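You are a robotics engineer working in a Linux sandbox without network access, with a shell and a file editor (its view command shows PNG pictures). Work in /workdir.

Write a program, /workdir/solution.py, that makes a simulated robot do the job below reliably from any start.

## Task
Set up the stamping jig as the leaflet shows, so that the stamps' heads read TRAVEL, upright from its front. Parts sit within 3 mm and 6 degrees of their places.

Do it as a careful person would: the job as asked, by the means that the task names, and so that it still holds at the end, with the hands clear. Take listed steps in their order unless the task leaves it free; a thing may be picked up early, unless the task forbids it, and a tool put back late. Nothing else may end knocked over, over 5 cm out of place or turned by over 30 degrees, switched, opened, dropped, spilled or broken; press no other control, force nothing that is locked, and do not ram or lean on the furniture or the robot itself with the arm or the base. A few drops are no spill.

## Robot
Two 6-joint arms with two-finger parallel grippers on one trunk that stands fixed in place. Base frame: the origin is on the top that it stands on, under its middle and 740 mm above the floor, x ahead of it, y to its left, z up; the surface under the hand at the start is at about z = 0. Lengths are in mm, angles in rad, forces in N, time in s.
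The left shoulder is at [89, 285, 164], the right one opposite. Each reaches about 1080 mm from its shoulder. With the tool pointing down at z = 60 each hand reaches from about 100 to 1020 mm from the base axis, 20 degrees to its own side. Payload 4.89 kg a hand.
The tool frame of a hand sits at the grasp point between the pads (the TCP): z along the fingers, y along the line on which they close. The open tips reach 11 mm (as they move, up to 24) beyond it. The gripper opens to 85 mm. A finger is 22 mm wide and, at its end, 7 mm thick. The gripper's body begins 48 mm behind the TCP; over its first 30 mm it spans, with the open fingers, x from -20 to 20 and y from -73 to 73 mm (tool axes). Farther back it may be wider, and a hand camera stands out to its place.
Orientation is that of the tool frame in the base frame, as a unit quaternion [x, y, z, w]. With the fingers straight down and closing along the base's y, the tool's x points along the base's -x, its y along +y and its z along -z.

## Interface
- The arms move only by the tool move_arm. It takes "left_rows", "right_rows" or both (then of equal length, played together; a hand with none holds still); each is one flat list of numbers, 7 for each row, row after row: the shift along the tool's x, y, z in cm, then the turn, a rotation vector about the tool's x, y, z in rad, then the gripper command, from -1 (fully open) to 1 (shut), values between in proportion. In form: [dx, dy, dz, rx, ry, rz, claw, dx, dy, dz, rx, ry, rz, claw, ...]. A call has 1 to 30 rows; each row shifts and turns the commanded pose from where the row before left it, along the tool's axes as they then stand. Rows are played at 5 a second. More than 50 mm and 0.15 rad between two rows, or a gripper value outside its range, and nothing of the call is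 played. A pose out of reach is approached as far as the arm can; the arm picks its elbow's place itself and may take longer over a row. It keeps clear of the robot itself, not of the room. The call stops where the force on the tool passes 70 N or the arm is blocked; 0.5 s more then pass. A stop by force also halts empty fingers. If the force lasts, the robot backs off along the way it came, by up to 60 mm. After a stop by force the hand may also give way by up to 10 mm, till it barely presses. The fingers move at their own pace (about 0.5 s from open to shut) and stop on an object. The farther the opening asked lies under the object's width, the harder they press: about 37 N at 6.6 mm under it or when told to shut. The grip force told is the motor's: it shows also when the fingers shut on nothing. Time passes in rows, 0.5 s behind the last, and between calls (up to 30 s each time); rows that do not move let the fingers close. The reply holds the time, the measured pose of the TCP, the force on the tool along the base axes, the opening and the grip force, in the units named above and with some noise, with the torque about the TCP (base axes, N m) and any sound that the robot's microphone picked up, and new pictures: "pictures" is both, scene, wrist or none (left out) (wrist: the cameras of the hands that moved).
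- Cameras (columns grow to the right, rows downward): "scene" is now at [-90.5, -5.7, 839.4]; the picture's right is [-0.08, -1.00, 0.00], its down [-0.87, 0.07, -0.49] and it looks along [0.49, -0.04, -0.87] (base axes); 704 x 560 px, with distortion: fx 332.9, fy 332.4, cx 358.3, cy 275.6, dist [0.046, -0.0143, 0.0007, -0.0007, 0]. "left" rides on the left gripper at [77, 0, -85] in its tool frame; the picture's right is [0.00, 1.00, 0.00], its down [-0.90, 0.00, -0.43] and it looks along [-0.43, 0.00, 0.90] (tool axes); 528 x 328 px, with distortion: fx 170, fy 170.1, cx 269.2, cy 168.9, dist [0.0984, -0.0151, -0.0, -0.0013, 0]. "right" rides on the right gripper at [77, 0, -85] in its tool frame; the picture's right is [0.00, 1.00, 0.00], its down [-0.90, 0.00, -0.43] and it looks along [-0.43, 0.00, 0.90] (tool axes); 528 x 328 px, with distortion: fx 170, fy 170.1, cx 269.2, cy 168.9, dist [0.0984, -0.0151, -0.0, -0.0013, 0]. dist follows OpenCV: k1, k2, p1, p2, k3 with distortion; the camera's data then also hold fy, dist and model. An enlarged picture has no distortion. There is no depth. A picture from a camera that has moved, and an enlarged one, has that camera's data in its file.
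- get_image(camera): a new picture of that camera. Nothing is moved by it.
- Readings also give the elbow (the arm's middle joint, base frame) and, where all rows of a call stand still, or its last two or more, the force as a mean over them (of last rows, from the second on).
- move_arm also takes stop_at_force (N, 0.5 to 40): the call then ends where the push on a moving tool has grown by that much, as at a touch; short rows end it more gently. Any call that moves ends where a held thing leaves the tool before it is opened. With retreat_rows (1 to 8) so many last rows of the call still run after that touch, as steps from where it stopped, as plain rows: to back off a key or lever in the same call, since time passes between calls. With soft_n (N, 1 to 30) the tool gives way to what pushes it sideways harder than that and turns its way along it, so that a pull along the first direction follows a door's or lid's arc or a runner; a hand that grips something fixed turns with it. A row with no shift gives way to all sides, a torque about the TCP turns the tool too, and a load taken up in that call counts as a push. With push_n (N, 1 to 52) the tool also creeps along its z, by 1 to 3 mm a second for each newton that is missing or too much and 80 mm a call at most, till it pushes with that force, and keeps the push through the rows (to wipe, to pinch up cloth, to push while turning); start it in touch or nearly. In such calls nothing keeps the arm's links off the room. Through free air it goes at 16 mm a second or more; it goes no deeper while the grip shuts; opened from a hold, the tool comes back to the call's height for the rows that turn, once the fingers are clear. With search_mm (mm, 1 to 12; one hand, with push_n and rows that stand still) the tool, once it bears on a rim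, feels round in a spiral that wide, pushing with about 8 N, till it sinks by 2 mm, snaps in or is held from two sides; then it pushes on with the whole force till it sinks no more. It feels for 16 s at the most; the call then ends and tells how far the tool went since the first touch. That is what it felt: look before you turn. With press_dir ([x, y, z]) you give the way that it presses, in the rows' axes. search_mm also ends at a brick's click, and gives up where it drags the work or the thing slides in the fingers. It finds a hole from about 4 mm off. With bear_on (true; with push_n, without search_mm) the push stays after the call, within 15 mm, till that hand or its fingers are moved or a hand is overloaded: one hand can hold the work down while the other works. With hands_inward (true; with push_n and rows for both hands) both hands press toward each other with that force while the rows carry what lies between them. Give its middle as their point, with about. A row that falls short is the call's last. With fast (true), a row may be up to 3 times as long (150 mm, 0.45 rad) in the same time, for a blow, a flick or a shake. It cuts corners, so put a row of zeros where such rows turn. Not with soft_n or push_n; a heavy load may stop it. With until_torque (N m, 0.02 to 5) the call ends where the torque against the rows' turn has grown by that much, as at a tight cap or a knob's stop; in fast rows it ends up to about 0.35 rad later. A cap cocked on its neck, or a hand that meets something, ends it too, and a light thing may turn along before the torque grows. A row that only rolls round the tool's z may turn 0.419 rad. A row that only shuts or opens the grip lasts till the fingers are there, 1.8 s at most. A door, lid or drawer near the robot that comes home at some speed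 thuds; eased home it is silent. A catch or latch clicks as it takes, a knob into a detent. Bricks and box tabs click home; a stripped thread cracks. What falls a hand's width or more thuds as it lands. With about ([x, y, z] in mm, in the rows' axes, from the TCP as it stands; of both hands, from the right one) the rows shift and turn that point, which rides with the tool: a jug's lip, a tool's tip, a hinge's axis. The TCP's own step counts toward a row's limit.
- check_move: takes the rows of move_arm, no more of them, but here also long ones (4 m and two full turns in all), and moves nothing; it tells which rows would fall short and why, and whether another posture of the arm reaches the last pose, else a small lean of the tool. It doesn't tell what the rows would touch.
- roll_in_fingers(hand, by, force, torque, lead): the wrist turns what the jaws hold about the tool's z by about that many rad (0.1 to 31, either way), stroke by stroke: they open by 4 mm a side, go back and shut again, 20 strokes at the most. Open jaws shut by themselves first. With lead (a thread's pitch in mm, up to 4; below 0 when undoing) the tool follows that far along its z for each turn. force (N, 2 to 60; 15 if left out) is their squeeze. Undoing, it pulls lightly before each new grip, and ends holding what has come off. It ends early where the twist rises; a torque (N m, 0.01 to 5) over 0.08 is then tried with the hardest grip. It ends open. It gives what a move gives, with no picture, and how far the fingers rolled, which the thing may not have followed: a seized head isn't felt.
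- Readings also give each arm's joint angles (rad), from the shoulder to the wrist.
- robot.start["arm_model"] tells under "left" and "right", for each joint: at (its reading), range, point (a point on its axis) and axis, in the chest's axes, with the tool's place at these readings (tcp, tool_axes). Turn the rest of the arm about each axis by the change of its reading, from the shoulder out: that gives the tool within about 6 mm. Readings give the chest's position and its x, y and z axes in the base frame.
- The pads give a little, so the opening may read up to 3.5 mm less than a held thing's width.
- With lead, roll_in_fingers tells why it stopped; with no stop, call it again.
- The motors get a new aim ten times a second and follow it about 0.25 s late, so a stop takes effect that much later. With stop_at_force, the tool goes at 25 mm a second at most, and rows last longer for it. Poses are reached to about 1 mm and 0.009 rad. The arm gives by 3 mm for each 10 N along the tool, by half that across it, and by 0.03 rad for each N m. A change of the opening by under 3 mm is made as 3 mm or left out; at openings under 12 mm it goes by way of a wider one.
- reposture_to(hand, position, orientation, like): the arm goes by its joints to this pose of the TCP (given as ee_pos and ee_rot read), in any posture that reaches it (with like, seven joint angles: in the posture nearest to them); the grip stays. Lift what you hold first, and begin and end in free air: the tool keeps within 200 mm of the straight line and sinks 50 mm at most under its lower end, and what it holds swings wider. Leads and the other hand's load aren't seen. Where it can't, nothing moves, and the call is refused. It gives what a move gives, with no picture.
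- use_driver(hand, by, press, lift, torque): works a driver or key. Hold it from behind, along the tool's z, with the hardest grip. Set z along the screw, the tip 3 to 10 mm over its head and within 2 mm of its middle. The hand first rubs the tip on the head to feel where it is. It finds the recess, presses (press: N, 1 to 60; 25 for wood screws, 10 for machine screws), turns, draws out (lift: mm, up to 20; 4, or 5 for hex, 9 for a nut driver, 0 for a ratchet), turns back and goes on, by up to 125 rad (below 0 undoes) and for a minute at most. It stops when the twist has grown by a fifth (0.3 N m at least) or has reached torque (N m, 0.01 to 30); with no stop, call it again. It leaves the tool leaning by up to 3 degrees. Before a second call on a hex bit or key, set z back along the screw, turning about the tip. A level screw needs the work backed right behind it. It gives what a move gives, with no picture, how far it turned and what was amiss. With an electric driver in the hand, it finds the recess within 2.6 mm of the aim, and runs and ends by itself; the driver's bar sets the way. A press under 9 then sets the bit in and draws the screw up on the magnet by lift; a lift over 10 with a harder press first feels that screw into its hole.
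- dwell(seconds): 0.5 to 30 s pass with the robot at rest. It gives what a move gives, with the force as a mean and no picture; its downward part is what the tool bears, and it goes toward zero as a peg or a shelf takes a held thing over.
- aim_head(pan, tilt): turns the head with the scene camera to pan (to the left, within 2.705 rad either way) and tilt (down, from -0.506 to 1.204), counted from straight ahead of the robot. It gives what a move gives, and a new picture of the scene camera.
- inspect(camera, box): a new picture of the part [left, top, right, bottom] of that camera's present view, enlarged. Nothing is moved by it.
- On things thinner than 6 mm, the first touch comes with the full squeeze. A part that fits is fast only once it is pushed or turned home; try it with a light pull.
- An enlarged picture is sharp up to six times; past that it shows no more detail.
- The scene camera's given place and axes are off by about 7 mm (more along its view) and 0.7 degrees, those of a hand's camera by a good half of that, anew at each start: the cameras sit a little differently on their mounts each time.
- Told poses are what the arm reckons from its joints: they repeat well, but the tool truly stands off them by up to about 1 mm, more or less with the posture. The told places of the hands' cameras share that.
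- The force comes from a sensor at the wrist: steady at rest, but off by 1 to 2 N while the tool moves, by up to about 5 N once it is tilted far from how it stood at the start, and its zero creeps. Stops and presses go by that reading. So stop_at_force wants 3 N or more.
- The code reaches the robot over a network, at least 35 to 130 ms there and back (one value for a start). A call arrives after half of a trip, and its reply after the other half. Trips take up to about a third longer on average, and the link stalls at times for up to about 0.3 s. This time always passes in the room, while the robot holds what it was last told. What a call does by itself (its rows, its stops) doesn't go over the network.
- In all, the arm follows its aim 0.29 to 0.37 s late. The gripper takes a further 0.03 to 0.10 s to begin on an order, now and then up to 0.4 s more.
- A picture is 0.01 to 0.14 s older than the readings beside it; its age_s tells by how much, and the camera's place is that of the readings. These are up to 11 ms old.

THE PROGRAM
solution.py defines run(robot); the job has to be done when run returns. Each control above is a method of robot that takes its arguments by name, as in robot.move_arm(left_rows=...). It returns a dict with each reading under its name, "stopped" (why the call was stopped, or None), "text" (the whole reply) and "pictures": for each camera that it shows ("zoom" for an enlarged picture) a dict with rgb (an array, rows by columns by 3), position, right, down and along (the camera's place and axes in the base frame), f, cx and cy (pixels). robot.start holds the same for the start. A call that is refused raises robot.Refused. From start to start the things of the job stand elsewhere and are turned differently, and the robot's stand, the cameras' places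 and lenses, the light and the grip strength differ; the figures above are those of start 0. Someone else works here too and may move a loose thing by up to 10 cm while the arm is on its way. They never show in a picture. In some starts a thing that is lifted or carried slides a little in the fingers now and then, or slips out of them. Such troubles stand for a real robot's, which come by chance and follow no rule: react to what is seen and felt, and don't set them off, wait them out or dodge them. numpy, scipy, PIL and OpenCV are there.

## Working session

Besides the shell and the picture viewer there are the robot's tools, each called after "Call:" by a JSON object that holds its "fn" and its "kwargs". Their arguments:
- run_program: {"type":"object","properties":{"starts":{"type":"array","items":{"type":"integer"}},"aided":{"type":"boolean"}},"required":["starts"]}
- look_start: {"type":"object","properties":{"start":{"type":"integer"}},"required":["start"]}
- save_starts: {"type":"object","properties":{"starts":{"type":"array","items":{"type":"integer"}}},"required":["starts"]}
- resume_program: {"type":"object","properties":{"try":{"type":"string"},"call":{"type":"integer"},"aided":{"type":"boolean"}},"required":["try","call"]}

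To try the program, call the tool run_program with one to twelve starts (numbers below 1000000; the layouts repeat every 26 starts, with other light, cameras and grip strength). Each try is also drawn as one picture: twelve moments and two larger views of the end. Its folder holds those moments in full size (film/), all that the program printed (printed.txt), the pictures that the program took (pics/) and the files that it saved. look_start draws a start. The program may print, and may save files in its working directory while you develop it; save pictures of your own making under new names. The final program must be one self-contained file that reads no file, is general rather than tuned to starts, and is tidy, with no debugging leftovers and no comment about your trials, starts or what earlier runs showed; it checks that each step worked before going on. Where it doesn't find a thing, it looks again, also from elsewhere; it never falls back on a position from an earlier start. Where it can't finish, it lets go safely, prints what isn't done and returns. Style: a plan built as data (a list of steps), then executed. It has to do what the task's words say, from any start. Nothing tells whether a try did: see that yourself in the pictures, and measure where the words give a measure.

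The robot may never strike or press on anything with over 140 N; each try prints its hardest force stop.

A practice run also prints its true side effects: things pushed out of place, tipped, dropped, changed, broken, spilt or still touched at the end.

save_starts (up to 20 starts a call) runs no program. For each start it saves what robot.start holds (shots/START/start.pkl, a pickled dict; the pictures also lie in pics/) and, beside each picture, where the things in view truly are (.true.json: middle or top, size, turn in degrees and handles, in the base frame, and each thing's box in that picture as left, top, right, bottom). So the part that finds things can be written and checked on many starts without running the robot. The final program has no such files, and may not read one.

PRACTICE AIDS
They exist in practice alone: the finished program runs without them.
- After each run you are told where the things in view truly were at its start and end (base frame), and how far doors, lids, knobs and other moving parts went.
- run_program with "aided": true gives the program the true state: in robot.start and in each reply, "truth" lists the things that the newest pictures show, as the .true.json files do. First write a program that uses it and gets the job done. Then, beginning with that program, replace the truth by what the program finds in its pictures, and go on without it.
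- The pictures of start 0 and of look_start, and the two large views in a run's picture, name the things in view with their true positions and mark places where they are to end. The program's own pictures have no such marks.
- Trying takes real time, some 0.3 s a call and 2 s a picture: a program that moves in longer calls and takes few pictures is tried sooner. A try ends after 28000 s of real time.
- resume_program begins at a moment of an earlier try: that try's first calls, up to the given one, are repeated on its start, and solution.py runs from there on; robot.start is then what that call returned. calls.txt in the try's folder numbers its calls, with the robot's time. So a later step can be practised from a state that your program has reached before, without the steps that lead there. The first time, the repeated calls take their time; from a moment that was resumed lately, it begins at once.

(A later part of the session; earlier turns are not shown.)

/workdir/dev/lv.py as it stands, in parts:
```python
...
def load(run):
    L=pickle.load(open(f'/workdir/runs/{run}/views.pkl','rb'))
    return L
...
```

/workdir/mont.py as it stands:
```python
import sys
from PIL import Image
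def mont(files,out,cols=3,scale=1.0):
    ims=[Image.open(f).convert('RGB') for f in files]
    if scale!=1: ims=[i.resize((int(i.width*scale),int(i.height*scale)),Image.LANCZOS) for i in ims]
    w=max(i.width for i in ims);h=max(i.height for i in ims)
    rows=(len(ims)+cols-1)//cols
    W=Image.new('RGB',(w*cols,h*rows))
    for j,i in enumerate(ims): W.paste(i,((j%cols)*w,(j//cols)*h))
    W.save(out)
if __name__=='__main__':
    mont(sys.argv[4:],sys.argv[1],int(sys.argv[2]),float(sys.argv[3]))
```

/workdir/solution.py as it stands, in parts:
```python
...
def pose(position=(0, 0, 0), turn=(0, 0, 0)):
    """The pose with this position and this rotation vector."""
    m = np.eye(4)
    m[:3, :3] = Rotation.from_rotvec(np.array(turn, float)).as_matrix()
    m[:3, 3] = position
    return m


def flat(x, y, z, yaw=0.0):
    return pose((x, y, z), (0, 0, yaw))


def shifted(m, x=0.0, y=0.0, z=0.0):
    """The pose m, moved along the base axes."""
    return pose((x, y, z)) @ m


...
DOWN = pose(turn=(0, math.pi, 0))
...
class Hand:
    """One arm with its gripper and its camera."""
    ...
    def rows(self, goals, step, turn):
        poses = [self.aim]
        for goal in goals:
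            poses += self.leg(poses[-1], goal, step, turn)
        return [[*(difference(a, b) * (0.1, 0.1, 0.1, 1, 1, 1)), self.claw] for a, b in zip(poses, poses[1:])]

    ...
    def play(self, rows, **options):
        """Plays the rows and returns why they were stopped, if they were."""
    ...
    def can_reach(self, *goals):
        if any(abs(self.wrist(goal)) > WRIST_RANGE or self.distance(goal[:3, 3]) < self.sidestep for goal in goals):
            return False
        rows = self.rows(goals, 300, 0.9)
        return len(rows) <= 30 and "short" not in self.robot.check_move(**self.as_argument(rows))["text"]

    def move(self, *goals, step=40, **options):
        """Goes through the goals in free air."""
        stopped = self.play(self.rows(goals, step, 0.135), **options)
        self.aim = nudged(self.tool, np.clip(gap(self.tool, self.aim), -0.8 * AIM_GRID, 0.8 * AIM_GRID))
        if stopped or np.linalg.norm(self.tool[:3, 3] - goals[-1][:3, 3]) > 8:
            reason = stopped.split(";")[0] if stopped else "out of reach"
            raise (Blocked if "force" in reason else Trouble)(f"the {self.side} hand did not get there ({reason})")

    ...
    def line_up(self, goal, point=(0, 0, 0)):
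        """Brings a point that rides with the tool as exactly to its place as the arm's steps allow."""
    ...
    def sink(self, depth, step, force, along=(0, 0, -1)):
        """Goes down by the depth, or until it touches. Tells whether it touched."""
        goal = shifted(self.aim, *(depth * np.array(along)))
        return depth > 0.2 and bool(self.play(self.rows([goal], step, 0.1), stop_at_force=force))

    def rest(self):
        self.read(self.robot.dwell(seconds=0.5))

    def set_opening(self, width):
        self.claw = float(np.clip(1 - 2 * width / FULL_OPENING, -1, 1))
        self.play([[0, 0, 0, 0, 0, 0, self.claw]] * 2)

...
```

```bash
cd /workdir && cat dev/rec.py | head -80; ls runs/019_start2; cat runs/019_start2/printed.txt; sed -n 1,200p runs/019_start2/trace.txt | cut -c1-220 | tail -130
```

```text
import pickle as _pk, functools as _ft, traceback as _tb
LOG=[];STACK=[];NOW=[0];TRACE=[]
def _fm(m):
    r=Rotation.from_matrix(m[:3,:3]);e=r.as_euler('ZYX',degrees=True)
    return '[%.1f %.1f %.1f | %.1f %.1f %.1f]'%(*m[:3,3],*e)
def _f(v):
    if isinstance(v,np.ndarray) and v.shape==(4,4): return _fm(v)
    if isinstance(v,Fit): return 'Fit%s s=%.2f n=%d'%(_fm(v.pose),v.score,v.count)
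    if isinstance(v,Sighting): return v.kind.name+str(v.kind.size[1])+_fm(v.pose)+_f(v.views)
    if callable(v): return ''
    if isinstance(v,(Part,Kind)): return v.name
    if isinstance(v,View): return 'v%d'%v.n
    if isinstance(v,(list,tuple)): return '('+', '.join(_f(x) for x in v)+')'
    if isinstance(v,dict): return '{'+', '.join(k+':'+_f(x) for k,x in v.items())+'}'
    if isinstance(v,(float,np.floating)): return '%.2f'%v
    if isinstance(v,(Job,Hand,Shape)): return ''
    return str(v)
def say(*a): TRACE.append('%6.1f '%NOW[0]+'  '*len(STACK)+' '.join(str(x) for x in a))
_vi=View.__init__
def _init(self,picture,hand):
    _vi(self,picture,hand)
    self.n=len(LOG)
    LOG.append(dict(label='/'.join(STACK),picture=picture,tool=hand.tool.copy(),opening=hand.opening,side=hand.side,mount=hand.mount,mount_error=hand.mount_error.copy()))
View.__init__=_init
_rd=Hand.read
def _read(self,reply):
    NOW[0]=reply['time_s']
    if reply.get('stopped'): say('STOPPED',reply['stopped'],reply[self.side+'_ee_pos'],reply[self.side+'_contact_force'],reply[self.side+'_grip_width'])
    for l in reply.get('text','').split('\n'):
        if 'sound' in l or 'heard' in l: say('SOUND',l)
    return _rd(self,reply)
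Hand.read=_read
def _wrap(fn,name,pre=False,post=None,quiet=()):
    @_ft.wraps(fn)
    def w(*a,**k):
        q=STACK and STACK[-1] in quiet
        if pre: say('>',name,_f(a[1:]))
        STACK.append(name)
        try: r=fn(*a,**k)
        except Exception as e:
            STACK.pop()
            if pre: say('!',name,e)
            raise
        STACK.pop()
        if not q and (r is not None or post or not pre): say(name,'' if pre or name=='learn_mount' else _f([x for x in a if isinstance(x,(View,list,Kind,float,int)) and not (isinstance(x,list) and (not x or isinstance(x[0],tuple)))]),'->',_f(r),post(a) if post else '')
        return r
    return w
for _n in ('study_jig','locate','find_stamp','pick','put','measure_jig','find_jig_again','is_seated','install','back_off','check_word','choose_grasp','let_go','stand_up','find_stray','find','look_again','set_down','top_side','tip_upright','lay_out','lay_aside','standing_stray'):
    if hasattr(Job,_n): setattr(Job,_n,_wrap(getattr(Job,_n),_n,True))
Job.measure_grip=_wrap(Job.measure_grip,'measure_grip',False,lambda a:_f(DOWN@a[0].grip))
Hand.sink=_wrap(Hand.sink,'sink',False,lambda a:_f(a[0].tool@DOWN)+' F='+str(a[0].force))
Hand.line_up=_wrap(Hand.line_up,'line_up',False,lambda a:str((gap(a[0].tool,a[1])*[1,1,1,1e3,1e3,1e3]).round(1)))
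Hand.set_opening=_wrap(Hand.set_opening,'set_opening',False,lambda a:str(a[0].opening))
refine=_wrap(refine,'refine',quiet=('settle_on','read_stamps','standing_stamp'))
settle_on=_wrap(settle_on,'settle_on');bevel_width=_wrap(bevel_width,'bevel_width');standing_stamp=_wrap(standing_stamp,'standing_stamp');sight=_wrap(sight,'sight');read_stamps=_wrap(read_stamps,'read_stamps')
Job.front_side=staticmethod(_wrap(Job.front_side,'front_side',False,lambda a:_f([[r for r in (redness(v,a[1],s) for v in a[0]) if r is not None] for s in (-1,1)])))
learn_mount=_wrap(learn_mount,'learn_mount',False,lambda a:str(difference(np.eye(4),a[0].mount_error).round(4)))
_run=run
def run(robot):
    try: _run(robot)
    except Exception: print(_tb.format_exc()[-700:])
    finally:
        open('trace.txt','w').write('\n'.join(TRACE)+'\n')
        for d in LOG: d['picture']=dict(d['picture'],rgb=cv2.imencode('.jpg',d['picture']['rgb'],[1,97,cv2.IMWRITE_JPEG_SAMPLING_FACTOR,cv2.IMWRITE_JPEG_SAMPLING_FACTOR_444])[1])
        _pk.dump(LOG,open('views.pkl','wb'))
calls.txt
film
film.png
pics
printed.txt
solution.py
trace.txt
views.pkl
Trying again: EXP drop.
Trying again: the right hand did not get there (stopped in row 19 (right hand): the force on the tool changed by as much as was asked).
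Trying again: the right hand did not get there (stopped in row 20 (right hand): the force on the tool changed by as much as was asked).
Trying again: the brass tag is not between the fingers.
Trying again: the brass tag is not between the fingers.
Trying again: the brass tag is not between the fingers.
Trying again: the brass tag is not between the fingers.
Trying again: the brass tag is not between the fingers.
Stopped: the brass tag is not between the fingers.
Not done: put the brass tag in place; put the stamp guide in place; put the stamp T in place; put the stamp R in place; put the stamp A in place; put the stamp V in place; put the stamp E in place; put the stamp L in place; check that the heads read TRAVEL; take the hands clear.
 100.6   > choose_grasp (brass tag, brass tag20.0[269.1 -200.6 4.1 | 81.5 -3.9 0.2](v34, v35))
 100.6   choose_grasp  ->  
 100.6   > pick (brass tag, brass tag20.0[269.1 -200.6 4.1 | 81.5 -3.9 0.2](v34, v35), )
 105.4     set_opening (31.00) -> None 31.6
 110.0     STOPPED stopped in row 20 (right hand): the force on the tool changed by as much as was asked; the commanded pose now lies on the row's line, as far along as the tool got [272.8, -180.8, 54.2] [1.4, -0.4, 0.3]
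 110.0   ! pick the right hand did not get there (stopped in row 20 (right hand): the force on the tool changed by as much as was asked)
 110.0   > back_off (brass tag)
 114.7     set_opening (56.00) -> None 56.8
 114.7   > find (stamp guide)
 114.7     > locate ((stamp guide, stamp guide), None)
 119.2       sight (v36, stamp guide, 290) -> ([294.3 -222.5 10.0 | 81.0 0.0 0.0], [437.0 -45.0 10.0 | 90.0 0.0 0.0]) 
 119.2       settle_on ((v37, v38), stamp guide) -> Fit[295.5 -221.2 10.1 | 81.8 -0.1 -0.3] s=0.94 n=391 
 124.6       sight (v39, stamp guide, 190) -> ([297.0 -221.5 10.0 | 81.0 0.0 0.0]) 
 124.6       settle_on ((v40, v41), stamp guide) -> Fit[296.2 -221.8 10.2 | 81.8 -0.1 -0.6] s=0.93 n=346 
 124.6     locate  -> stamp guide28.0[296.2 -221.8 10.2 | 81.8 -0.1 -0.6](v40, v41) 
 124.6   find  -> stamp guide28.0[296.2 -221.8 10.2 | 81.8 -0.1 -0.6](v40, v41) 
 124.6   > choose_grasp (stamp guide, stamp guide28.0[296.2 -221.8 10.2 | 81.8 -0.1 -0.6](v40, v41))
 124.6   choose_grasp  ->  
 124.6   > pick (stamp guide, stamp guide28.0[296.2 -221.8 10.2 | 81.8 -0.1 -0.6](v40, v41), )
 129.3     set_opening (39.21) -> None 39.5
 134.1     > look_again (stamp guide28.0[296.2 -221.8 10.2 | 81.8 -0.1 -0.6](v40, v41))
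 134.1       refine ((v40, v41, v42, v43)) -> Fit[298.3 -221.9 10.4 | 81.8 -0.1 -6.5] s=0.92 n=661 
 134.1       refine ((v42, v43)) -> Fit[298.4 -221.8 10.4 | 81.8 -0.1 -6.5] s=0.97 n=317 
 134.1     look_again  -> stamp guide28.0[298.3 -221.9 10.4 | 81.8 -0.1 -6.5](v40, v41, v42, v43) 
 142.4     line_up () -> None [-0.  -0.   0.5 -3.  -1.7 -1.1]
 144.5     sink (26.45, 4.00, 6) -> False [291.5 -245.6 37.9 | 81.9 -0.3 -6.3] F=[ 0.  -0.8  0.3]
 145.8     set_opening (0) -> None 28.0
 156.5   set_opening (60) -> None 59.6
 157.6   STOPPED stopped in row 3 (right hand): the arm was blocked (hand on something outside); the commanded pose is now the measured one [362.8, -429.7, 71.8] [2.0, -0.2, -0.1] 59.6
 157.6   > back_off (stamp guide)
 161.7     set_opening (56.00) -> None 55.7
 161.7   > find (brass tag)
 161.7     > locate ((brass tag), [269.1 -200.6 4.1 | 81.5 -3.9 0.2])
 166.1       sight (v44, brass tag, 190) -> ([266.7 -206.3 19.0 | 81.0 0.0 0.0]) 
 166.1       settle_on ((v45, v46), brass tag) -> Fit[269.2 -202.0 6.7 | 81.6 -3.5 0.7] s=0.93 n=228 
 166.1     locate  -> brass tag20.0[269.2 -202.0 6.7 | 81.6 -3.5 0.7](v45, v46) 
 166.1   find  -> brass tag20.0[269.2 -202.0 6.7 | 81.6 -3.5 0.7](v45, v46) 
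 166.1   > choose_grasp (brass tag, brass tag20.0[269.2 -202.0 6.7 | 81.6 -3.5 0.7](v45, v46))
 166.1   choose_grasp  ->  
 166.1   > pick (brass tag, brass tag20.0[269.2 -202.0 6.7 | 81.6 -3.5 0.7](v45, v46), )
 170.8     set_opening (31.00) -> None 30.8
 176.6     > look_again (brass tag20.0[269.2 -202.0 6.7 | 81.6 -3.5 0.7](v45, v46))
 176.6       refine ((v45, v46, v47, v48)) -> Fit[268.9 -201.0 10.1 | 80.8 0.4 0.4] s=0.89 n=443 
 176.6       refine ((v47, v48)) -> Fit[268.9 -201.0 10.1 | 80.8 0.4 0.4] s=0.94 n=216 
 176.6     look_again  -> brass tag20.0[268.9 -201.0 10.1 | 80.8 0.4 0.4](v45, v46, v47, v48) 
 187.0     line_up () -> None [-1.3  0.6 -0.7 -3.  -6.7  0.1]
 189.5       STOPPED stopped in row 9 (right hand): the force on the tool changed by as much as was asked; the commanded pose now lies on the row's line, as far along as the tool got [267.1, -224.2, 33.4] [0.7, -0.1, -0.
 189.5     sink (16.90, 2.00, 6) -> True [266.2 -223.7 33.2 | 81.0 -0.0 0.3] F=[ 0.7 -0.1 -0.3]
 190.8     set_opening (0) -> None 0.0
 190.8   ! pick the brass tag is not between the fingers
 190.8   > back_off (brass tag)
 194.0     set_opening (6.00) -> None 5.9
 198.0     set_opening (56.00) -> None 56.3
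 198.0   > find (brass tag)
 198.0     > locate ((brass tag), [269.2 -202.0 6.7 | 81.6 -3.5 0.7])
 200.8       sight (v49, brass tag, 190) -> ([268.5 -206.4 19.0 | 81.0 0.0 0.0]) 
 200.8       settle_on ((v50, v51), brass tag) -> Fit[272.3 -201.0 6.4 | 81.4 -2.1 0.1] s=0.94 n=225 
 200.8     locate  -> brass tag20.0[272.3 -201.0 6.4 | 81.4 -2.1 0.1](v50, v51) 
 200.8   find  -> brass tag20.0[272.3 -201.0 6.4 | 81.4 -2.1 0.1](v50, v51) 
 200.8   > choose_grasp (brass tag, brass tag20.0[272.3 -201.0 6.4 | 81.4 -2.1 0.1](v50, v51))
 200.8   choose_grasp  ->  
 200.8   > pick (brass tag, brass tag20.0[272.3 -201.0 6.4 | 81.4 -2.1 0.1](v50, v51), )
 205.4     set_opening (31.01) -> None 31.1
 211.1     > look_again (brass tag20.0[272.3 -201.0 6.4 | 81.4 -2.1 0.1](v50, v51))
 211.1       refine ((v50, v51, v52, v53)) -> Fit[271.6 -201.2 9.6 | 80.9 -0.2 1.6] s=0.92 n=434 
 211.1       refine ((v52, v53)) -> Fit[271.6 -201.2 9.6 | 80.9 -0.2 1.6] s=0.93 n=208 
 211.1     look_again  -> brass tag20.0[271.6 -201.2 9.6 | 80.9 -0.2 1.6](v50, v51, v52, v53) 
 215.3     line_up () -> None [-0.6  0.4  0.8 -0.1  2.9  1.9]
 218.1       STOPPED stopped in row 11 (right hand): the force on the tool changed by as much as was asked; the commanded pose now lies on the row's line, as far along as the tool got [269.3, -224.2, 33.4] [1.1, -0.3, 0.
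 218.1     sink (20.09, 2.00, 6) -> True [268.3 -223.5 33.3 | 80.8 -0.0 -0.2] F=[ 1.1 -0.3  0.1]
 219.4     set_opening (0) -> None 0.0
 219.4   ! pick the brass tag is not between the fingers
 219.4   > back_off (brass tag)
 222.4     set_opening (6.00) -> None 6.4
 226.4     set_opening (56.00) -> None 55.7
 226.4   > find (brass tag)
 226.4     > locate ((brass tag), [272.3 -201.0 6.4 | 81.4 -2.1 0.1])
 229.1       sight (v54, brass tag, 190) -> ([271.4 -206.9 19.0 | 81.0 0.0 0.0]) 
 229.1       settle_on ((v55, v56), brass tag) -> Fit[274.0 -201.3 6.8 | 81.7 -2.4 0.6] s=0.93 n=227 
 229.1     locate  -> brass tag20.0[274.0 -201.3 6.8 | 81.7 -2.4 0.6](v55, v56) 
 229.1   find  -> brass tag20.0[274.0 -201.3 6.8 | 81.7 -2.4 0.6](v55, v56) 
 229.1   > choose_grasp (brass tag, brass tag20.0[274.0 -201.3 6.8 | 81.7 -2.4 0.6](v55, v56))
 229.1   choose_grasp  ->  
 229.1   > pick (brass tag, brass tag20.0[274.0 -201.3 6.8 | 81.7 -2.4 0.6](v55, v56), )
 233.8     set_opening (31.05) -> None 30.8
 239.4     > look_again (brass tag20.0[274.0 -201.3 6.8 | 81.7 -2.4 0.6](v55, v56))
 239.4       refine ((v55, v56, v57, v58)) -> Fit[273.7 -201.4 9.5 | 81.1 -0.3 0.4] s=0.87 n=444 
 239.4       refine ((v57, v58)) -> Fit[273.8 -201.3 9.5 | 81.0 -0.3 0.4] s=0.94 n=216 
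 239.4     look_again  -> brass tag20.0[273.7 -201.4 9.5 | 81.1 -0.3 0.4](v55, v56, v57, v58) 
 241.7     line_up () -> None [ 0.1 -0.5 -0.2 -2.9 -2.2 -2.5]
 244.5       STOPPED stopped in row 11 (right hand): the force on the tool changed by as much as was asked; the commanded pose now lies on the row's line, as far along as the tool got [271.3, -223.8, 33.5] [0.6, -0.2, 0.
 244.5     sink (20.67, 2.00, 6) -> True [270.3 -223.0 33.3 | 81.2 -0.1 0.1] F=[ 0.6 -0.2  0.7]
 245.8     set_opening (0) -> None 0.0
 245.8   ! pick the brass tag is not between the fingers
 245.8   > back_off (brass tag)
 249.0     set_opening (6.00) -> None 5.9
 253.0     set_opening (56.00) -> None 56.8
 253.0   > find (brass tag)
 253.0     > locate ((brass tag), [274.0 -201.3 6.8 | 81.7 -2.4 0.6])
 255.7       sight (v59, brass tag, 190) -> ([279.0 -208.2 19.0 | 81.0 0.0 0.0]) 
 255.7       settle_on ((v60, v61), brass tag) -> Fit[281.9 -202.2 6.3 | 82.9 -2.6 0.3] s=0.94 n=222 
 255.7     locate  -> brass tag20.0[281.9 -202.2 6.3 | 82.9 -2.6 0.3](v60, v61) 
 255.7   find  -> brass tag20.0[281.9 -202.2 6.3 | 82.9 -2.6 0.3](v60, v61) 
 255.7   > choose_grasp (brass tag, brass tag20.0[281.9 -202.2 6.3 | 82.9 -2.6 0.3](v60, v61))
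 255.7   choose_grasp  ->  
 255.7   > pick (brass tag, brass tag20.0[281.9 -202.2 6.3 | 82.9 -2.6 0.3](v60, v61), )
 260.4     set_opening (31.03) -> None 30.5
 266.1     > look_again (brass tag20.0[281.9 -202.2 6.3 | 82.9 -2.6 0.3](v60, v61))
 266.1       refine ((v60, v61, v62, v63)) -> Fit[281.0 -202.4 9.8 | 82.2 0.4 2.6] s=0.93 n=425 
 266.1       refine ((v62, v63)) -> Fit[281.0 -202.3 9.8 | 82.1 0.4 2.6] s=0.95 n=202 
 266.1     look_again  -> brass tag20.0[281.0 -202.4 9.8 | 82.2 0.4 2.6](v60, v61, v62, v63) 
 276.5     line_up () -> None [0.6 0.3 1.  0.9 1.3 2.2]
 279.3       STOPPED stopped in row 11 (right hand): the force on the tool changed by as much as was asked; the commanded pose now lies on the row's line, as far along as the tool got [278.7, -225.1, 33.6] [0.6, -0.3, 0.
 279.3     sink (21.01, 2.00, 6) -> True [277.7 -224.6 32.9 | 82.0 0.0 -0.1] F=[ 0.6 -0.3  0.7]
 281.0     set_opening (0) -> None 0.0
 281.0   ! pick the brass tag is not between the fingers
 281.0   > back_off (brass tag)
 284.2     set_opening (6.00) -> None 5.9
 288.2     set_opening (56.00) -> None 56.0
 288.2   > find (brass tag)
 288.2     > locate ((brass tag), [281.9 -202.2 6.3 | 82.9 -2.6 0.3])
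 290.9       sight (v64, brass tag, 190) -> ([279.4 -207.9 19.0 | 81.0 0.0 0.0]) 
 290.9       settle_on ((v65, v66), brass tag) -> Fit[281.9 -201.8 5.9 | 82.9 -2.8 -0.3] s=0.94 n=228 
 290.9     locate  -> brass tag20.0[281.9 -201.8 5.9 | 82.9 -2.8 -0.3](v65, v66) 
 290.9   find  -> brass tag20.0[281.9 -201.8 5.9 | 82.9 -2.8 -0.3](v65, v66) 
 290.9   > choose_grasp (brass tag, brass tag20.0[281.9 -201.8 5.9 | 82.9 -2.8 -0.3](v65, v66))
 290.9   choose_grasp  ->  
 290.9   > pick (brass tag, brass tag20.0[281.9 -201.8 5.9 | 82.9 -2.8 -0.3](v65, v66), )
 295.7     set_opening (31.03) -> None 31.1
 301.3     > look_again (brass tag20.0[281.9 -201.8 5.9 | 82.9 -2.8 -0.3](v65, v66))
```

```bash
cd /workdir && cat dev/p1_geometry.py | sed -n 100,142p; grep -n "" runs/019_start2/calls.txt | sed -n 175,235p | cut -c1-200
```

```text
    def circle(self, diameter, z, x, count=16):
        angles = np.arange(count) * 2 * math.pi / count
        c, s, zero = np.cos(angles), np.sin(angles), np.zeros(count)
        return self.add(np.c_[c, s, zero] * diameter / 2 + (x, 0, z), np.c_[-s, c, zero])

    def solid(self, length, width, bottom, top, x=0.0):
        self.solids.append(np.array([[x - length / 2, -width / 2, bottom], [x + length / 2, width / 2, top]]))
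        return self

    def join(self, other, where):
        """Adds another shape at a pose that is square to the axes."""
        self.solids += [np.sort(carry(where, solid), axis=0) for solid in other.solids]
        return self.add(carry(where, other.points), other.tangents @ where[:3, :3].T)


def hidden(points, eye, solids):
    """Which points lie behind one of the boxes, seen from the eye."""
    ray = eye - points
    ray = np.where(np.abs(ray) < 1e-6, 1e-6, ray)
    result = np.zeros(len(points), bool)
    for low, high in solids:
        a, b = (low + 0.15 - points) / ray, (high - 0.15 - points) / ray
        enter, leave = np.minimum(a, b).max(1), np.maximum(a, b).min(1)
        result |= (enter < leave) & (leave > 0) & (enter < 1)
    return result


def tip_reach(opening):
    """How far the finger tips stand beyond the TCP at this opening."""
    return float(np.interp(opening, [0, 20, 40, 60, 85], [24.3, 23.9, 22.0, 18.6, 11.0]))


def gripper_solids(opening):
    """Boxes round the fingers and the gripper's body, in the tool frame."""
    inner, tip = opening / 2 - 0.6, tip_reach(opening)
    fingers = [((-13, inner, tip - 40), (13, inner + 10, tip + 2)),
               ((-15, inner + 5, tip - 42), (15, inner + 24, tip - 16)),
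               ((-22, min(inner + 1, 12), -60), (22, 78, tip - 38))]
    solids = [np.array([(-40, -45, -140), (22, 45, -46)], float)]
    for box in np.array(fingers, float):
        solids += [box, np.sort(box * (1, -1, 1), axis=0)]
    return solids
175:175 185.0 s dwell
176:176 185.9 s move_arm
177:177 187.0 s dwell
178:178 189.5 s move_arm
179:179 190.8 s move_arm
180:180 191.9 s dwell
181:181 194.0 s move_arm
182:182 196.5 s move_arm
183:183 198.0 s move_arm
184:184 198.2 s check_move
185:185 199.7 s move_arm
186:186 200.8 s dwell
187:187 200.8 s inspect
188:188 201.1 s inspect
189:189 201.2 s inspect
190:190 201.4 s check_move
191:191 201.6 s check_move
192:192 203.1 s move_arm
193:193 204.2 s dwell
194:194 205.4 s move_arm
195:195 210.0 s move_arm
196:196 211.1 s dwell
197:197 211.2 s inspect
198:198 211.3 s inspect
199:199 212.2 s move_arm
200:200 213.3 s dwell
201:201 214.2 s move_arm
202:202 215.3 s dwell
203:203 218.1 s move_arm
204:204 219.4 s move_arm
205:205 220.5 s dwell
206:206 222.4 s move_arm
207:207 224.9 s move_arm
208:208 226.4 s move_arm
209:209 226.5 s check_move
210:210 228.0 s move_arm
211:211 229.1 s dwell
212:212 229.2 s inspect
213:213 229.5 s inspect
214:214 229.6 s inspect
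215:215 229.8 s check_move
216:216 229.9 s check_move
217:217 231.4 s move_arm
218:218 232.5 s dwell
219:219 233.8 s move_arm
220:220 238.3 s move_arm
221:221 239.4 s dwell
222:222 239.5 s inspect
223:223 239.6 s inspect
224:224 240.6 s move_arm
225:225 241.7 s dwell
226:226 244.5 s move_arm
227:227 245.8 s move_arm
228:228 246.9 s dwell
229:229 249.0 s move_arm
230:230 251.5 s move_arm
231:231 253.0 s move_arm
232:232 253.1 s check_move
233:233 254.6 s move_arm
234:234 255.7 s dwell
235:235 255.8 s inspect
```

View /workdir/runs/019_start2/film.png

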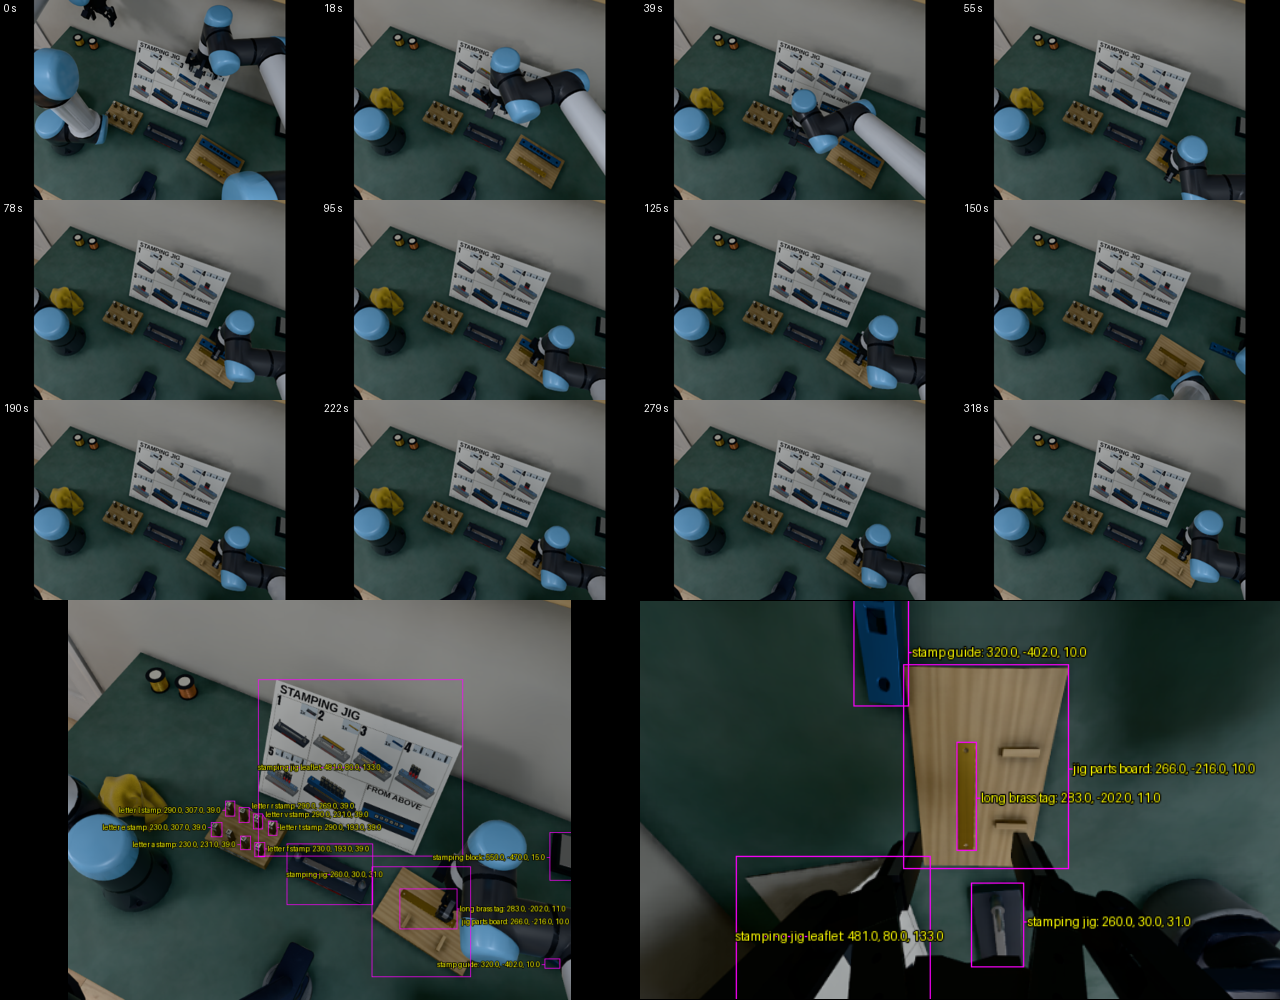

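```bash
cd /workdir && cat build.sh && cat > dev/exp4.py <<'EOF'

def run(robot):
    robot.start.setdefault("arm_model", None)
    import pickle
    S=pickle.load(open('/workdir/shots/2/start.pkl','rb')) if False else None
    print(list(robot.start.keys()))
    r=robot.start
    def st(r,tag=''): print(tag,r['right_ee_pos'],r['right_contact_force'],r['right_moment'],r['right_grip_width'],r['right_gripper_force'],r.get('stopped') and r['stopped'][:30])
    def claw(w): return float(np.clip(1-2*w/85,-1,1))
    def tagpos():
        r=robot.get_image(camera='right')
        for t in r['truth']:
            if 'tag' in str(t.get('name','')): return t
    st(r,'start')
    print(tagpos())
    for w in (27,24,21,18,15):
        r=robot.move_arm(right_rows=[0,0,0,0,0,0,claw(w)]*3); st(r,'close %d'%w)
        print(tagpos())
        robot.inspect(camera='right',box=[200,170,340,290])
EOF
./build.sh && cat dev/exp4.py >> solution.py
```

```text
#!/bin/bash
# build.sh [dev]: concatenates the parts; with dev also the recorder
cd /workdir; cat dev/p[1-9]_*.py > dev/core.py; cp dev/core.py solution.py
[ "$1" = dev ] && cat dev/rec.py >> solution.py
python3 -c "import solution"
```

Call:
{"fn": "resume_program", "kwargs": {"try": "019_start2", "call": 178, "aided": true}}

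```text
start 2: the program ran to its end; ended at 198 s after 16 calls; force stops 0; side effects: sj tag is still touched; picture: runs/020_start2/film.png
truly, at the start (base frame, mm): stamping jig middle [260.0, 30.0, 31.0], turned -90.0 degrees; long brass tag middle [223.0, -211.0, 20.0], turned -98.0 degrees; stamp guide middle [297.0, -222.0, 20.0], turned -98.0 degrees; letter e stamp middle [230.0, 307.0, 39.0], turned -90.0 degrees; letter a stamp middle [230.0, 231.0, 39.0], turned 0.0 degrees; letter l stamp middle [290.0, 307.0, 39.0], turned -90.0 degrees; letter r stamp middle [290.0, 269.0, 39.0], turned -180.0 degrees; letter v stamp middle [290.0, 231.0, 39.0], turned -90.0 degrees; letter t stamp middle [290.0, 193.0, 39.0], turned -90.0 degrees; stamping jig leaflet middle [481.0, 80.0, 133.0], turned -89.0 degrees; copper wire spool middle [575.0, 625.0, 24.0], turned 90.0 degrees; brass wire spool middle [560.0, 710.0, 24.0], turned 90.0 degrees; jig parts board middle [261.0, -217.0, 10.0], turned -98.0 degrees; letter f stamp middle [230.0, 193.0, 39.0], turned -90.0 degrees; stamp rack middle [260.0, 250.0, 14.0], turned -90.0 degrees; letter k stamp middle [230.0, 269.0, 39.0], turned -90.0 degrees
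truly, at the end (base frame, mm): stamping jig middle [260.0, 30.0, 31.0], turned -90.0 degrees; long brass tag middle [271.0, -201.0, 11.0], turned -98.0 degrees; stamp guide middle [320.0, -402.0, 10.0], turned -101.0 degrees; letter e stamp middle [230.0, 307.0, 39.0], turned -90.0 degrees; letter a stamp middle [230.0, 231.0, 39.0], turned 0.0 degrees; letter l stamp middle [290.0, 307.0, 39.0], turned -90.0 degrees; letter r stamp middle [290.0, 269.0, 39.0], turned -180.0 degrees; letter v stamp middle [290.0, 231.0, 39.0], turned -90.0 degrees; letter t stamp middle [290.0, 193.0, 39.0], turned -90.0 degrees; jig parts board middle [262.0, -217.0, 10.0], turned -98.0 degrees; stamping jig leaflet middle [481.0, 80.0, 133.0], turned -89.0 degrees; stamping block middle [550.0, -470.0, 15.0], turned -82.0 degrees; letter f stamp middle [230.0, 193.0, 39.0], turned -90.0 degrees
['stopped', 'text', 'time_s', 'left_ee_pos', 'left_ee_rot', 'left_contact_force', 'left_moment', 'left_grip_width', 'left_gripper_force', 'left_joint angles', 'left_elbow', 'right_ee_pos', 'right_ee_rot', 'right_contact_force', 'right_moment', 'right_grip_width', 'right_gripper_force', 'right_joint angles', 'right_elbow', "right joints allow a turn about the tool's z of", 'chest position', 'chest axes', 'hardest press of base, trunk or arm so far', 'stops so far', 'stopped in row 9 (right hand)', 'truth', 'pictures', 'arm_model']
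start [267.4, -224.0, 33.5] [0.7, -0.1, -0.3] [0.02, 0.09, -0.01] 30.8 0.1 stopped in row 9 (right hand):
{'name': 'long brass tag', 'centre': [269.0, -201.0, 11.0], 'size': [132.0, 20.0, 2.0], 'yaw': -99.0, 'tilt': 0, 'foot_top_z': [10.0, 11.0]}
close 27 [267.5, -224.0, 33.8] [0.4, -0.4, 0.3] [0.04, 0.01, -0.02] 26.9 0.0 None
{'name': 'long brass tag', 'centre': [269.0, -201.0, 11.0], 'size': [132.0, 20.0, 2.0], 'yaw': -99.0, 'tilt': 0, 'foot_top_z': [10.0, 11.0]}
close 24 [267.6, -224.0, 33.9] [0.4, -0.4, 0.1] [0.03, 0.04, -0.01] 24.1 0.0 None
{'name': 'long brass tag', 'centre': [269.0, -201.0, 11.0], 'size': [132.0, 20.0, 2.0], 'yaw': -99.0, 'tilt': 0, 'foot_top_z': [10.0, 11.0]}
close 21 [267.4, -224.1, 34.3] [0.3, -0.5, -0.3] [0.06, 0.03, -0.02] 20.7 0.1 None
{'name': 'long brass tag', 'centre': [270.0, -201.0, 11.0], 'size': [132.0, 20.0, 2.0], 'yaw': -99.0, 'tilt': 0, 'foot_top_z': [10.0, 11.0]}
close 18 [267.9, -224.0, 35.4] [-0.3, -1.2, 5.8] [0.05, 0.06, -0.01] 17.9 0.4 None
{'name': 'long brass tag', 'centre': [271.0, -201.0, 11.0], 'size': [132.0, 20.0, 2.0], 'yaw': -98.0, 'tilt': 0, 'foot_top_z': [10.0, 12.0]}
close 15 [267.4, -223.5, 35.6] [-1.5, -0.5, 6.4] [0.01, 0.05, -0.02] 14.8 0.8 None
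{'name': 'long brass tag', 'centre': [271.0, -201.0, 11.0], 'size': [132.0, 20.0, 2.0], 'yaw': -98.0, 'tilt': 0, 'foot_top_z': [10.0, 12.0]}
```

```bash
cd /workdir && cat > dev/exp4.py <<'EOF'

def run(robot):
    r=robot.start
    def st(r,tag=''): print(tag,r['right_ee_pos'],r['right_contact_force'],r['right_grip_width'],r['right_gripper_force'],r.get('stopped') and r['stopped'][:30])
    def claw(w): return float(np.clip(1-2*w/85,-1,1))
    def tagpos():
        r=robot.get_image(camera='right')
        for t in r['truth']:
            if 'tag' in str(t.get('name','')): return t['centre'],t['yaw'],t['tilt']
    def mv(dz,w,n=1,tag='',**k):
        r=robot.move_arm(right_rows=[0,0,dz/10/n,0,0,0,claw(w)]*n+[0,0,0,0,0,0,claw(w)]*(0 if k else 2),**k)
        if tag: st(r,tag)
        return r
    mv(-6,31,2)
    for d,w in ((0,19.2),(2,19.2),(4,19.2),(2,18.2),(4,18.2),(4,16),(4,0),(7,0)):
        print('--',d,w)
        mv(0,26)
        mv(10,26,8,'touch',stop_at_force=5)
        mv(d,26,1,'press')
        mv(0,22.5)
        mv(0,w,1,'close')
        r=mv(-d-10,w,6,'lift'); p=tagpos(); print(p)
        if p[0][2]>14:
            mv(9,w,4,'down'); 
            mv(0,26); mv(-5,26,2)
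        else:
            mv(0,26); mv(4,26,2)
EOF
./build.sh && cat dev/exp4.py >> solution.py
```

```text
(no output)
```

Call:
{"fn": "resume_program", "kwargs": {"try": "019_start2", "call": 178, "aided": true}}

```text
start 2: the program ran to its end; ended at 293 s after 73 calls; force stops 1, the hardest at 70 N; side effects: none; picture: runs/021_start2/film.png
truly, at the start (base frame, mm): stamping jig middle [260.0, 30.0, 31.0], turned -90.0 degrees; long brass tag middle [223.0, -211.0, 20.0], turned -98.0 degrees; stamp guide middle [297.0, -222.0, 20.0], turned -98.0 degrees; letter e stamp middle [230.0, 307.0, 39.0], turned -90.0 degrees; letter a stamp middle [230.0, 231.0, 39.0], turned 0.0 degrees; letter l stamp middle [290.0, 307.0, 39.0], turned -90.0 degrees; letter r stamp middle [290.0, 269.0, 39.0], turned -180.0 degrees; letter v stamp middle [290.0, 231.0, 39.0], turned -90.0 degrees; letter t stamp middle [290.0, 193.0, 39.0], turned -90.0 degrees; stamping jig leaflet middle [481.0, 80.0, 133.0], turned -89.0 degrees; copper wire spool middle [575.0, 625.0, 24.0], turned 90.0 degrees; brass wire spool middle [560.0, 710.0, 24.0], turned 90.0 degrees; jig parts board middle [261.0, -217.0, 10.0], turned -98.0 degrees; letter f stamp middle [230.0, 193.0, 39.0], turned -90.0 degrees; stamp rack middle [260.0, 250.0, 14.0], turned -90.0 degrees; letter k stamp middle [230.0, 269.0, 39.0], turned -90.0 degrees
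truly, at the end (base frame, mm): stamping jig middle [260.0, 30.0, 31.0], turned -90.0 degrees; long brass tag middle [271.0, -201.0, 11.0], turned -97.0 degrees; stamp guide middle [320.0, -402.0, 10.0], turned -101.0 degrees; letter e stamp middle [230.0, 307.0, 39.0], turned -90.0 degrees; letter a stamp middle [230.0, 231.0, 39.0], turned 0.0 degrees; letter l stamp middle [290.0, 307.0, 39.0], turned -90.0 degrees; letter r stamp middle [290.0, 269.0, 39.0], turned -180.0 degrees; letter v stamp middle [290.0, 231.0, 39.0], turned -90.0 degrees; letter t stamp middle [290.0, 193.0, 39.0], turned -90.0 degrees; jig parts board middle [252.0, -214.0, 10.0], turned -98.0 degrees; stamping jig leaflet middle [481.0, 80.0, 133.0], turned -89.0 degrees; stamping block middle [550.0, -470.0, 15.0], turned -82.0 degrees; letter f stamp middle [230.0, 193.0, 39.0], turned -90.0 degrees
ch [267.8, -224.1, 34.1] [0.7, -0.7, -0.4] 25.5 0.0 stopped in row 7 (right hand):
press [267.7, -224.1, 34.2] [0.6, -0.1, -0.4] 25.5 0.1 None
close [267.9, -223.9, 34.9] [-0.1, -0.9, 2.6] 18.8 0.1 None
lift [267.2, -224.1, 44.1] [0.7, -0.4, -0.6] 18.8 0.1 None
([271.0, -201.0, 11.0], -99.0, 0)
-- 2 19.2
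touch [267.8, -224.0, 34.1] [0.5, -0.2, 0.3] 26.0 0.0 stopped in row 8 (right hand):
press [268.1, -224.0, 34.0] [-0.2, -0.3, 5.8] 26.0 0.8 None
close [267.7, -223.9, 34.9] [0.9, 0.1, 9.0] 17.9 1.9 None
lift [267.5, -223.9, 43.4] [0.2, -0.4, -1.0] 17.6 0.1 None
([271.0, -201.0, 11.0], -99.0, 0)
-- 4 19.2
touch [267.4, -224.2, 33.9] [0.2, 0.0, -0.3] 26.3 0.1 stopped in row 7 (right hand):
press [267.8, -224.1, 33.7] [-1.3, -4.8, 13.0] 26.9 0.7 None
close [268.7, -223.6, 35.4] [-1.1, -1.3, 15.0] 16.5 2.2 None
lift [267.3, -224.3, 43.4] [0.4, 0.0, -1.1] 18.8 0.0 None
([271.0, -201.0, 11.0], -98.0, 0)
-- 2 18.2
touch [268.0, -223.9, 33.9] [1.0, 0.1, -0.4] 26.0 0.1 stopped in row 7 (right hand):
press [267.9, -223.5, 33.7] [-0.5, -1.1, 6.0] 26.0 0.1 None
close [267.9, -223.5, 35.4] [-2.0, -1.2, 9.3] 16.0 1.2 None
lift [267.3, -223.9, 43.9] [0.0, 0.4, -1.1] 18.8 0.1 None
([271.0, -201.0, 11.0], -98.0, 0)
-- 4 18.2
touch [267.5, -223.7, 34.1] [0.9, -0.2, 0.6] 26.0 0.1 stopped in row 7 (right hand):
press [268.0, -223.8, 33.8] [-1.3, -2.3, 12.0] 26.3 2.3 None
close [268.1, -223.1, 35.3] [0.2, 0.0, 2.4] 18.5 0.3 None
lift [268.4, -222.8, 47.8] [-0.1, -0.2, -0.2] 18.5 0.1 None
([271.0, -201.0, 11.0], -98.0, 0)
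-- 4 16
touch [268.2, -223.1, 34.6] [0.3, -0.4, -0.1] 26.3 0.0 None
press [268.4, -223.0, 33.9] [-2.0, -1.3, 10.1] 26.9 0.8 None
close [269.3, -223.0, 35.3] [-1.3, -0.4, 15.0] 13.7 3.4 None
lift [268.3, -223.5, 40.5] [0.7, -0.8, -0.5] 15.7 0.1 stopped in row 5 (right hand):
([272.0, -201.0, 11.0], -97.0, 0)
-- 4 0
touch [268.2, -223.7, 33.9] [0.7, -0.4, 0.5] 25.5 0.1 stopped in row 4 (right hand):
press [268.4, -223.7, 33.7] [-2.3, -2.1, 13.1] 26.0 1.1 None
close [268.6, -223.6, 35.1] [-2.7, -0.9, 16.8] 0.0 27.0 None
lift [268.5, -223.7, 39.5] [0.5, -0.2, -0.9] 0.0 29.8 stopped in row 5 (right hand):
([271.0, -200.0, 11.0], -97.0, 0)
-- 7 0
touch [268.6, -223.5, 34.1] [0.3, 0.1, -0.1] 26.0 0.0 stopped in row 4 (right hand):
press [269.1, -223.5, 33.7] [-4.2, -2.6, 22.0] 26.9 3.9 None
close [269.9, -223.4, 35.5] [-1.0, -0.3, 6.7] 0.0 26.8 None
lift [269.5, -223.5, 42.2] [0.1, -0.2, -0.9] 0.0 28.9 stopped in row 4 (right hand):
([271.0, -201.0, 11.0], -97.0, 0)
```

```bash
cd /workdir && ls runs/020_start2/pics | head -30; head -c 900 runs/021_start2/printed.txt; python3 mont.py /tmp/a.png 3 0.6 $(ls runs/020_start2/pics/*zoom*.png | tail -5)
```

```text
208_right.json
208_right.png
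210_right.json
210_right.png
211_zoom.json
211_zoom.png
213_right.json
213_right.png
214_zoom.json
214_zoom.png
216_right.json
216_right.png
217_zoom.json
217_zoom.png
219_right.json
219_right.png
220_zoom.json
220_zoom.png
222_right.json
222_right.png
223_zoom.json
223_zoom.png
-- 0 19.2
touch [267.8, -224.1, 34.1] [0.7, -0.7, -0.4] 25.5 0.0 stopped in row 7 (right hand):
press [267.7, -224.1, 34.2] [0.6, -0.1, -0.4] 25.5 0.1 None
close [267.9, -223.9, 34.9] [-0.1, -0.9, 2.6] 18.8 0.1 None
lift [267.2, -224.1, 44.1] [0.7, -0.4, -0.6] 18.8 0.1 None
([271.0, -201.0, 11.0], -99.0, 0)
-- 2 19.2
touch [267.8, -224.0, 34.1] [0.5, -0.2, 0.3] 26.0 0.0 stopped in row 8 (right hand):
press [268.1, -224.0, 34.0] [-0.2, -0.3, 5.8] 26.0 0.8 None
close [267.7, -223.9, 34.9] [0.9, 0.1, 9.0] 17.9 1.9 None
lift [267.5, -223.9, 43.4] [0.2, -0.4, -1.0] 17.6 0.1 None
([271.0, -201.0, 11.0], -99.0, 0)
-- 4 19.2
touch [267.4, -224.2, 33.9] [0.2, 0.0, -0.3] 26.3 0.1 stopped in row 7 (right hand):
press [267.8, -224.1, 33.7] [-1.3, -4.8, 13.0] 26.9 0.7 None
close [268.7, -223.6, 35.4] [-1.1, -1.3, 15.0] 16.5 2.2 None
lift [267.3, -224.3, 43.4] [0.4, 0.0, -1.1] 18.8 0.0 None
([271.0, -
```

View /tmp/a.png

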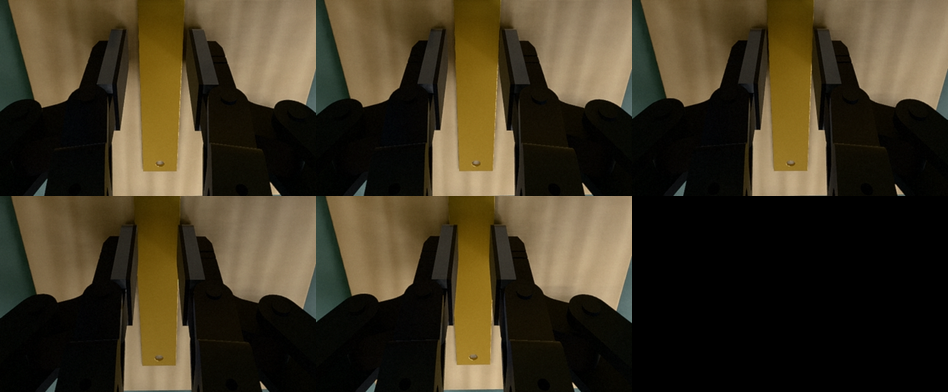

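```bash
cd /workdir && cat > dev/exp4.py <<'EOF'

def run(robot):
    r=robot.start
    def st(r,tag=''): print(tag,r['right_ee_pos'],r['right_contact_force'],r['right_grip_width'],r['right_gripper_force'],r.get('stopped') and r['stopped'][:60])
    def tagpos():
        r=robot.get_image(camera='right')
        for t in r['truth']:
            if 'tag' in str(t.get('name','')): return t['centre'],t['yaw'],t['tilt']
    robot.start['pictures']=robot.get_image(camera='right')['pictures']
    h=Hand(robot,'right'); h.claw=1-2*31/85
    def show(tag): print(tag,(h.tool[:3,3]).round(1),h.force,h.opening)
    h.move(shifted(h.aim,z=20))
    for tilt,press,w in ((0.35,1,18.5),(0.7,1,18.5),(0.7,1,0),(-0.5,1,18.5),(0.9,1,18.5)):
        print('--',tilt,press,w)
        c,yaw,_=tagpos()
        h.set_opening(27)
        g=flat(c[0],c[1],10+8+11*abs(math.sin(tilt)),math.radians(yaw+180))@pose(turn=(0,-tilt,0))@flat(0,0,23.4)@DOWN
        if not h.can_reach(g): print('no reach'); continue
        h.move(shifted(g,z=15)); h.line_up(g)
        print(h.sink(14,1.5,4)); show('touch')
        h.play(h.rows([shifted(h.aim,z=-press)],5,.1)); h.rest(); show('press')
        h.set_opening(23); h.set_opening(w); show('close')
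        h.play(h.rows([shifted(h.aim,z=12)],2,.1)); p=tagpos(); show('lift'); print(p)
        if p[0][2]>14: h.sink(15,2,4)
        h.set_opening(27); h.move(shifted(h.aim,z=15))
EOF
./build.sh && cat dev/exp4.py >> solution.py
```

```text
(no output)
```

Call:
{"fn": "resume_program", "kwargs": {"try": "019_start2", "call": 178, "aided": true}}

```text
start 2: the program ran to its end; ended at 213 s after 29 calls; force stops 0; side effects: none; picture: runs/022_start2/film.png
truly, at the start (base frame, mm): stamping jig middle [260.0, 30.0, 31.0], turned -90.0 degrees; long brass tag middle [223.0, -211.0, 20.0], turned -98.0 degrees; stamp guide middle [297.0, -222.0, 20.0], turned -98.0 degrees; letter e stamp middle [230.0, 307.0, 39.0], turned -90.0 degrees; letter a stamp middle [230.0, 231.0, 39.0], turned 0.0 degrees; letter l stamp middle [290.0, 307.0, 39.0], turned -90.0 degrees; letter r stamp middle [290.0, 269.0, 39.0], turned -180.0 degrees; letter v stamp middle [290.0, 231.0, 39.0], turned -90.0 degrees; letter t stamp middle [290.0, 193.0, 39.0], turned -90.0 degrees; stamping jig leaflet middle [481.0, 80.0, 133.0], turned -89.0 degrees; copper wire spool middle [575.0, 625.0, 24.0], turned 90.0 degrees; brass wire spool middle [560.0, 710.0, 24.0], turned 90.0 degrees; jig parts board middle [261.0, -217.0, 10.0], turned -98.0 degrees; letter f stamp middle [230.0, 193.0, 39.0], turned -90.0 degrees; stamp rack middle [260.0, 250.0, 14.0], turned -90.0 degrees; letter k stamp middle [230.0, 269.0, 39.0], turned -90.0 degrees
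truly, at the end (base frame, mm): stamping jig middle [260.0, 30.0, 31.0], turned -90.0 degrees; long brass tag middle [270.0, -201.0, 11.0], turned -98.0 degrees; stamp guide middle [320.0, -402.0, 10.0], turned -101.0 degrees; letter e stamp middle [230.0, 307.0, 39.0], turned -90.0 degrees; letter a stamp middle [230.0, 231.0, 39.0], turned 0.0 degrees; letter l stamp middle [290.0, 307.0, 39.0], turned -90.0 degrees; letter r stamp middle [290.0, 269.0, 39.0], turned -180.0 degrees; letter v stamp middle [290.0, 231.0, 39.0], turned -90.0 degrees; letter t stamp middle [290.0, 193.0, 39.0], turned -90.0 degrees; jig parts board middle [267.0, -218.0, 10.0], turned -99.0 degrees; stamping jig leaflet middle [481.0, 80.0, 133.0], turned -89.0 degrees; letter f stamp middle [230.0, 193.0, 39.0], turned -90.0 degrees; stamping block middle [550.0, -470.0, 15.0], turned -82.0 degrees; stamp rack middle [260.0, 250.0, 14.0], turned -90.0 degrees
-- 0.35 1 18.5
no reach
-- 0.7 1 18.5
no reach
-- 0.7 1 0
no reach
-- -0.5 1 18.5
True
touch [ 270.8 -189.9   36.2] [0.2 2.9 6.1] 26.9
press [ 270.9 -189.9   36.1] [0.7 1.6 5.1] 26.9
close [ 271.2 -188.5   36.4] [0.7 1.8 2. ] 19.6
lift [ 271.  -188.9   47.8] [0.3 2.  0.9] 18.5
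([270.0, -201.0, 11.0], -98.0, 0)
-- 0.9 1 18.5
no reach
```

```bash
cd /workdir && cat $(ls -d runs/* | tail -1)/printed.txt
```

```text
-- 0.35 1 18.5
no reach
-- 0.7 1 18.5
no reach
-- 0.7 1 0
no reach
-- -0.5 1 18.5
True
touch [ 270.8 -189.9   36.2] [0.2 2.9 6.1] 26.9
press [ 270.9 -189.9   36.1] [0.7 1.6 5.1] 26.9
close [ 271.2 -188.5   36.4] [0.7 1.8 2. ] 19.6
lift [ 271.  -188.9   47.8] [0.3 2.  0.9] 18.5
([270.0, -201.0, 11.0], -98.0, 0)
-- 0.9 1 18.5
no reach
```

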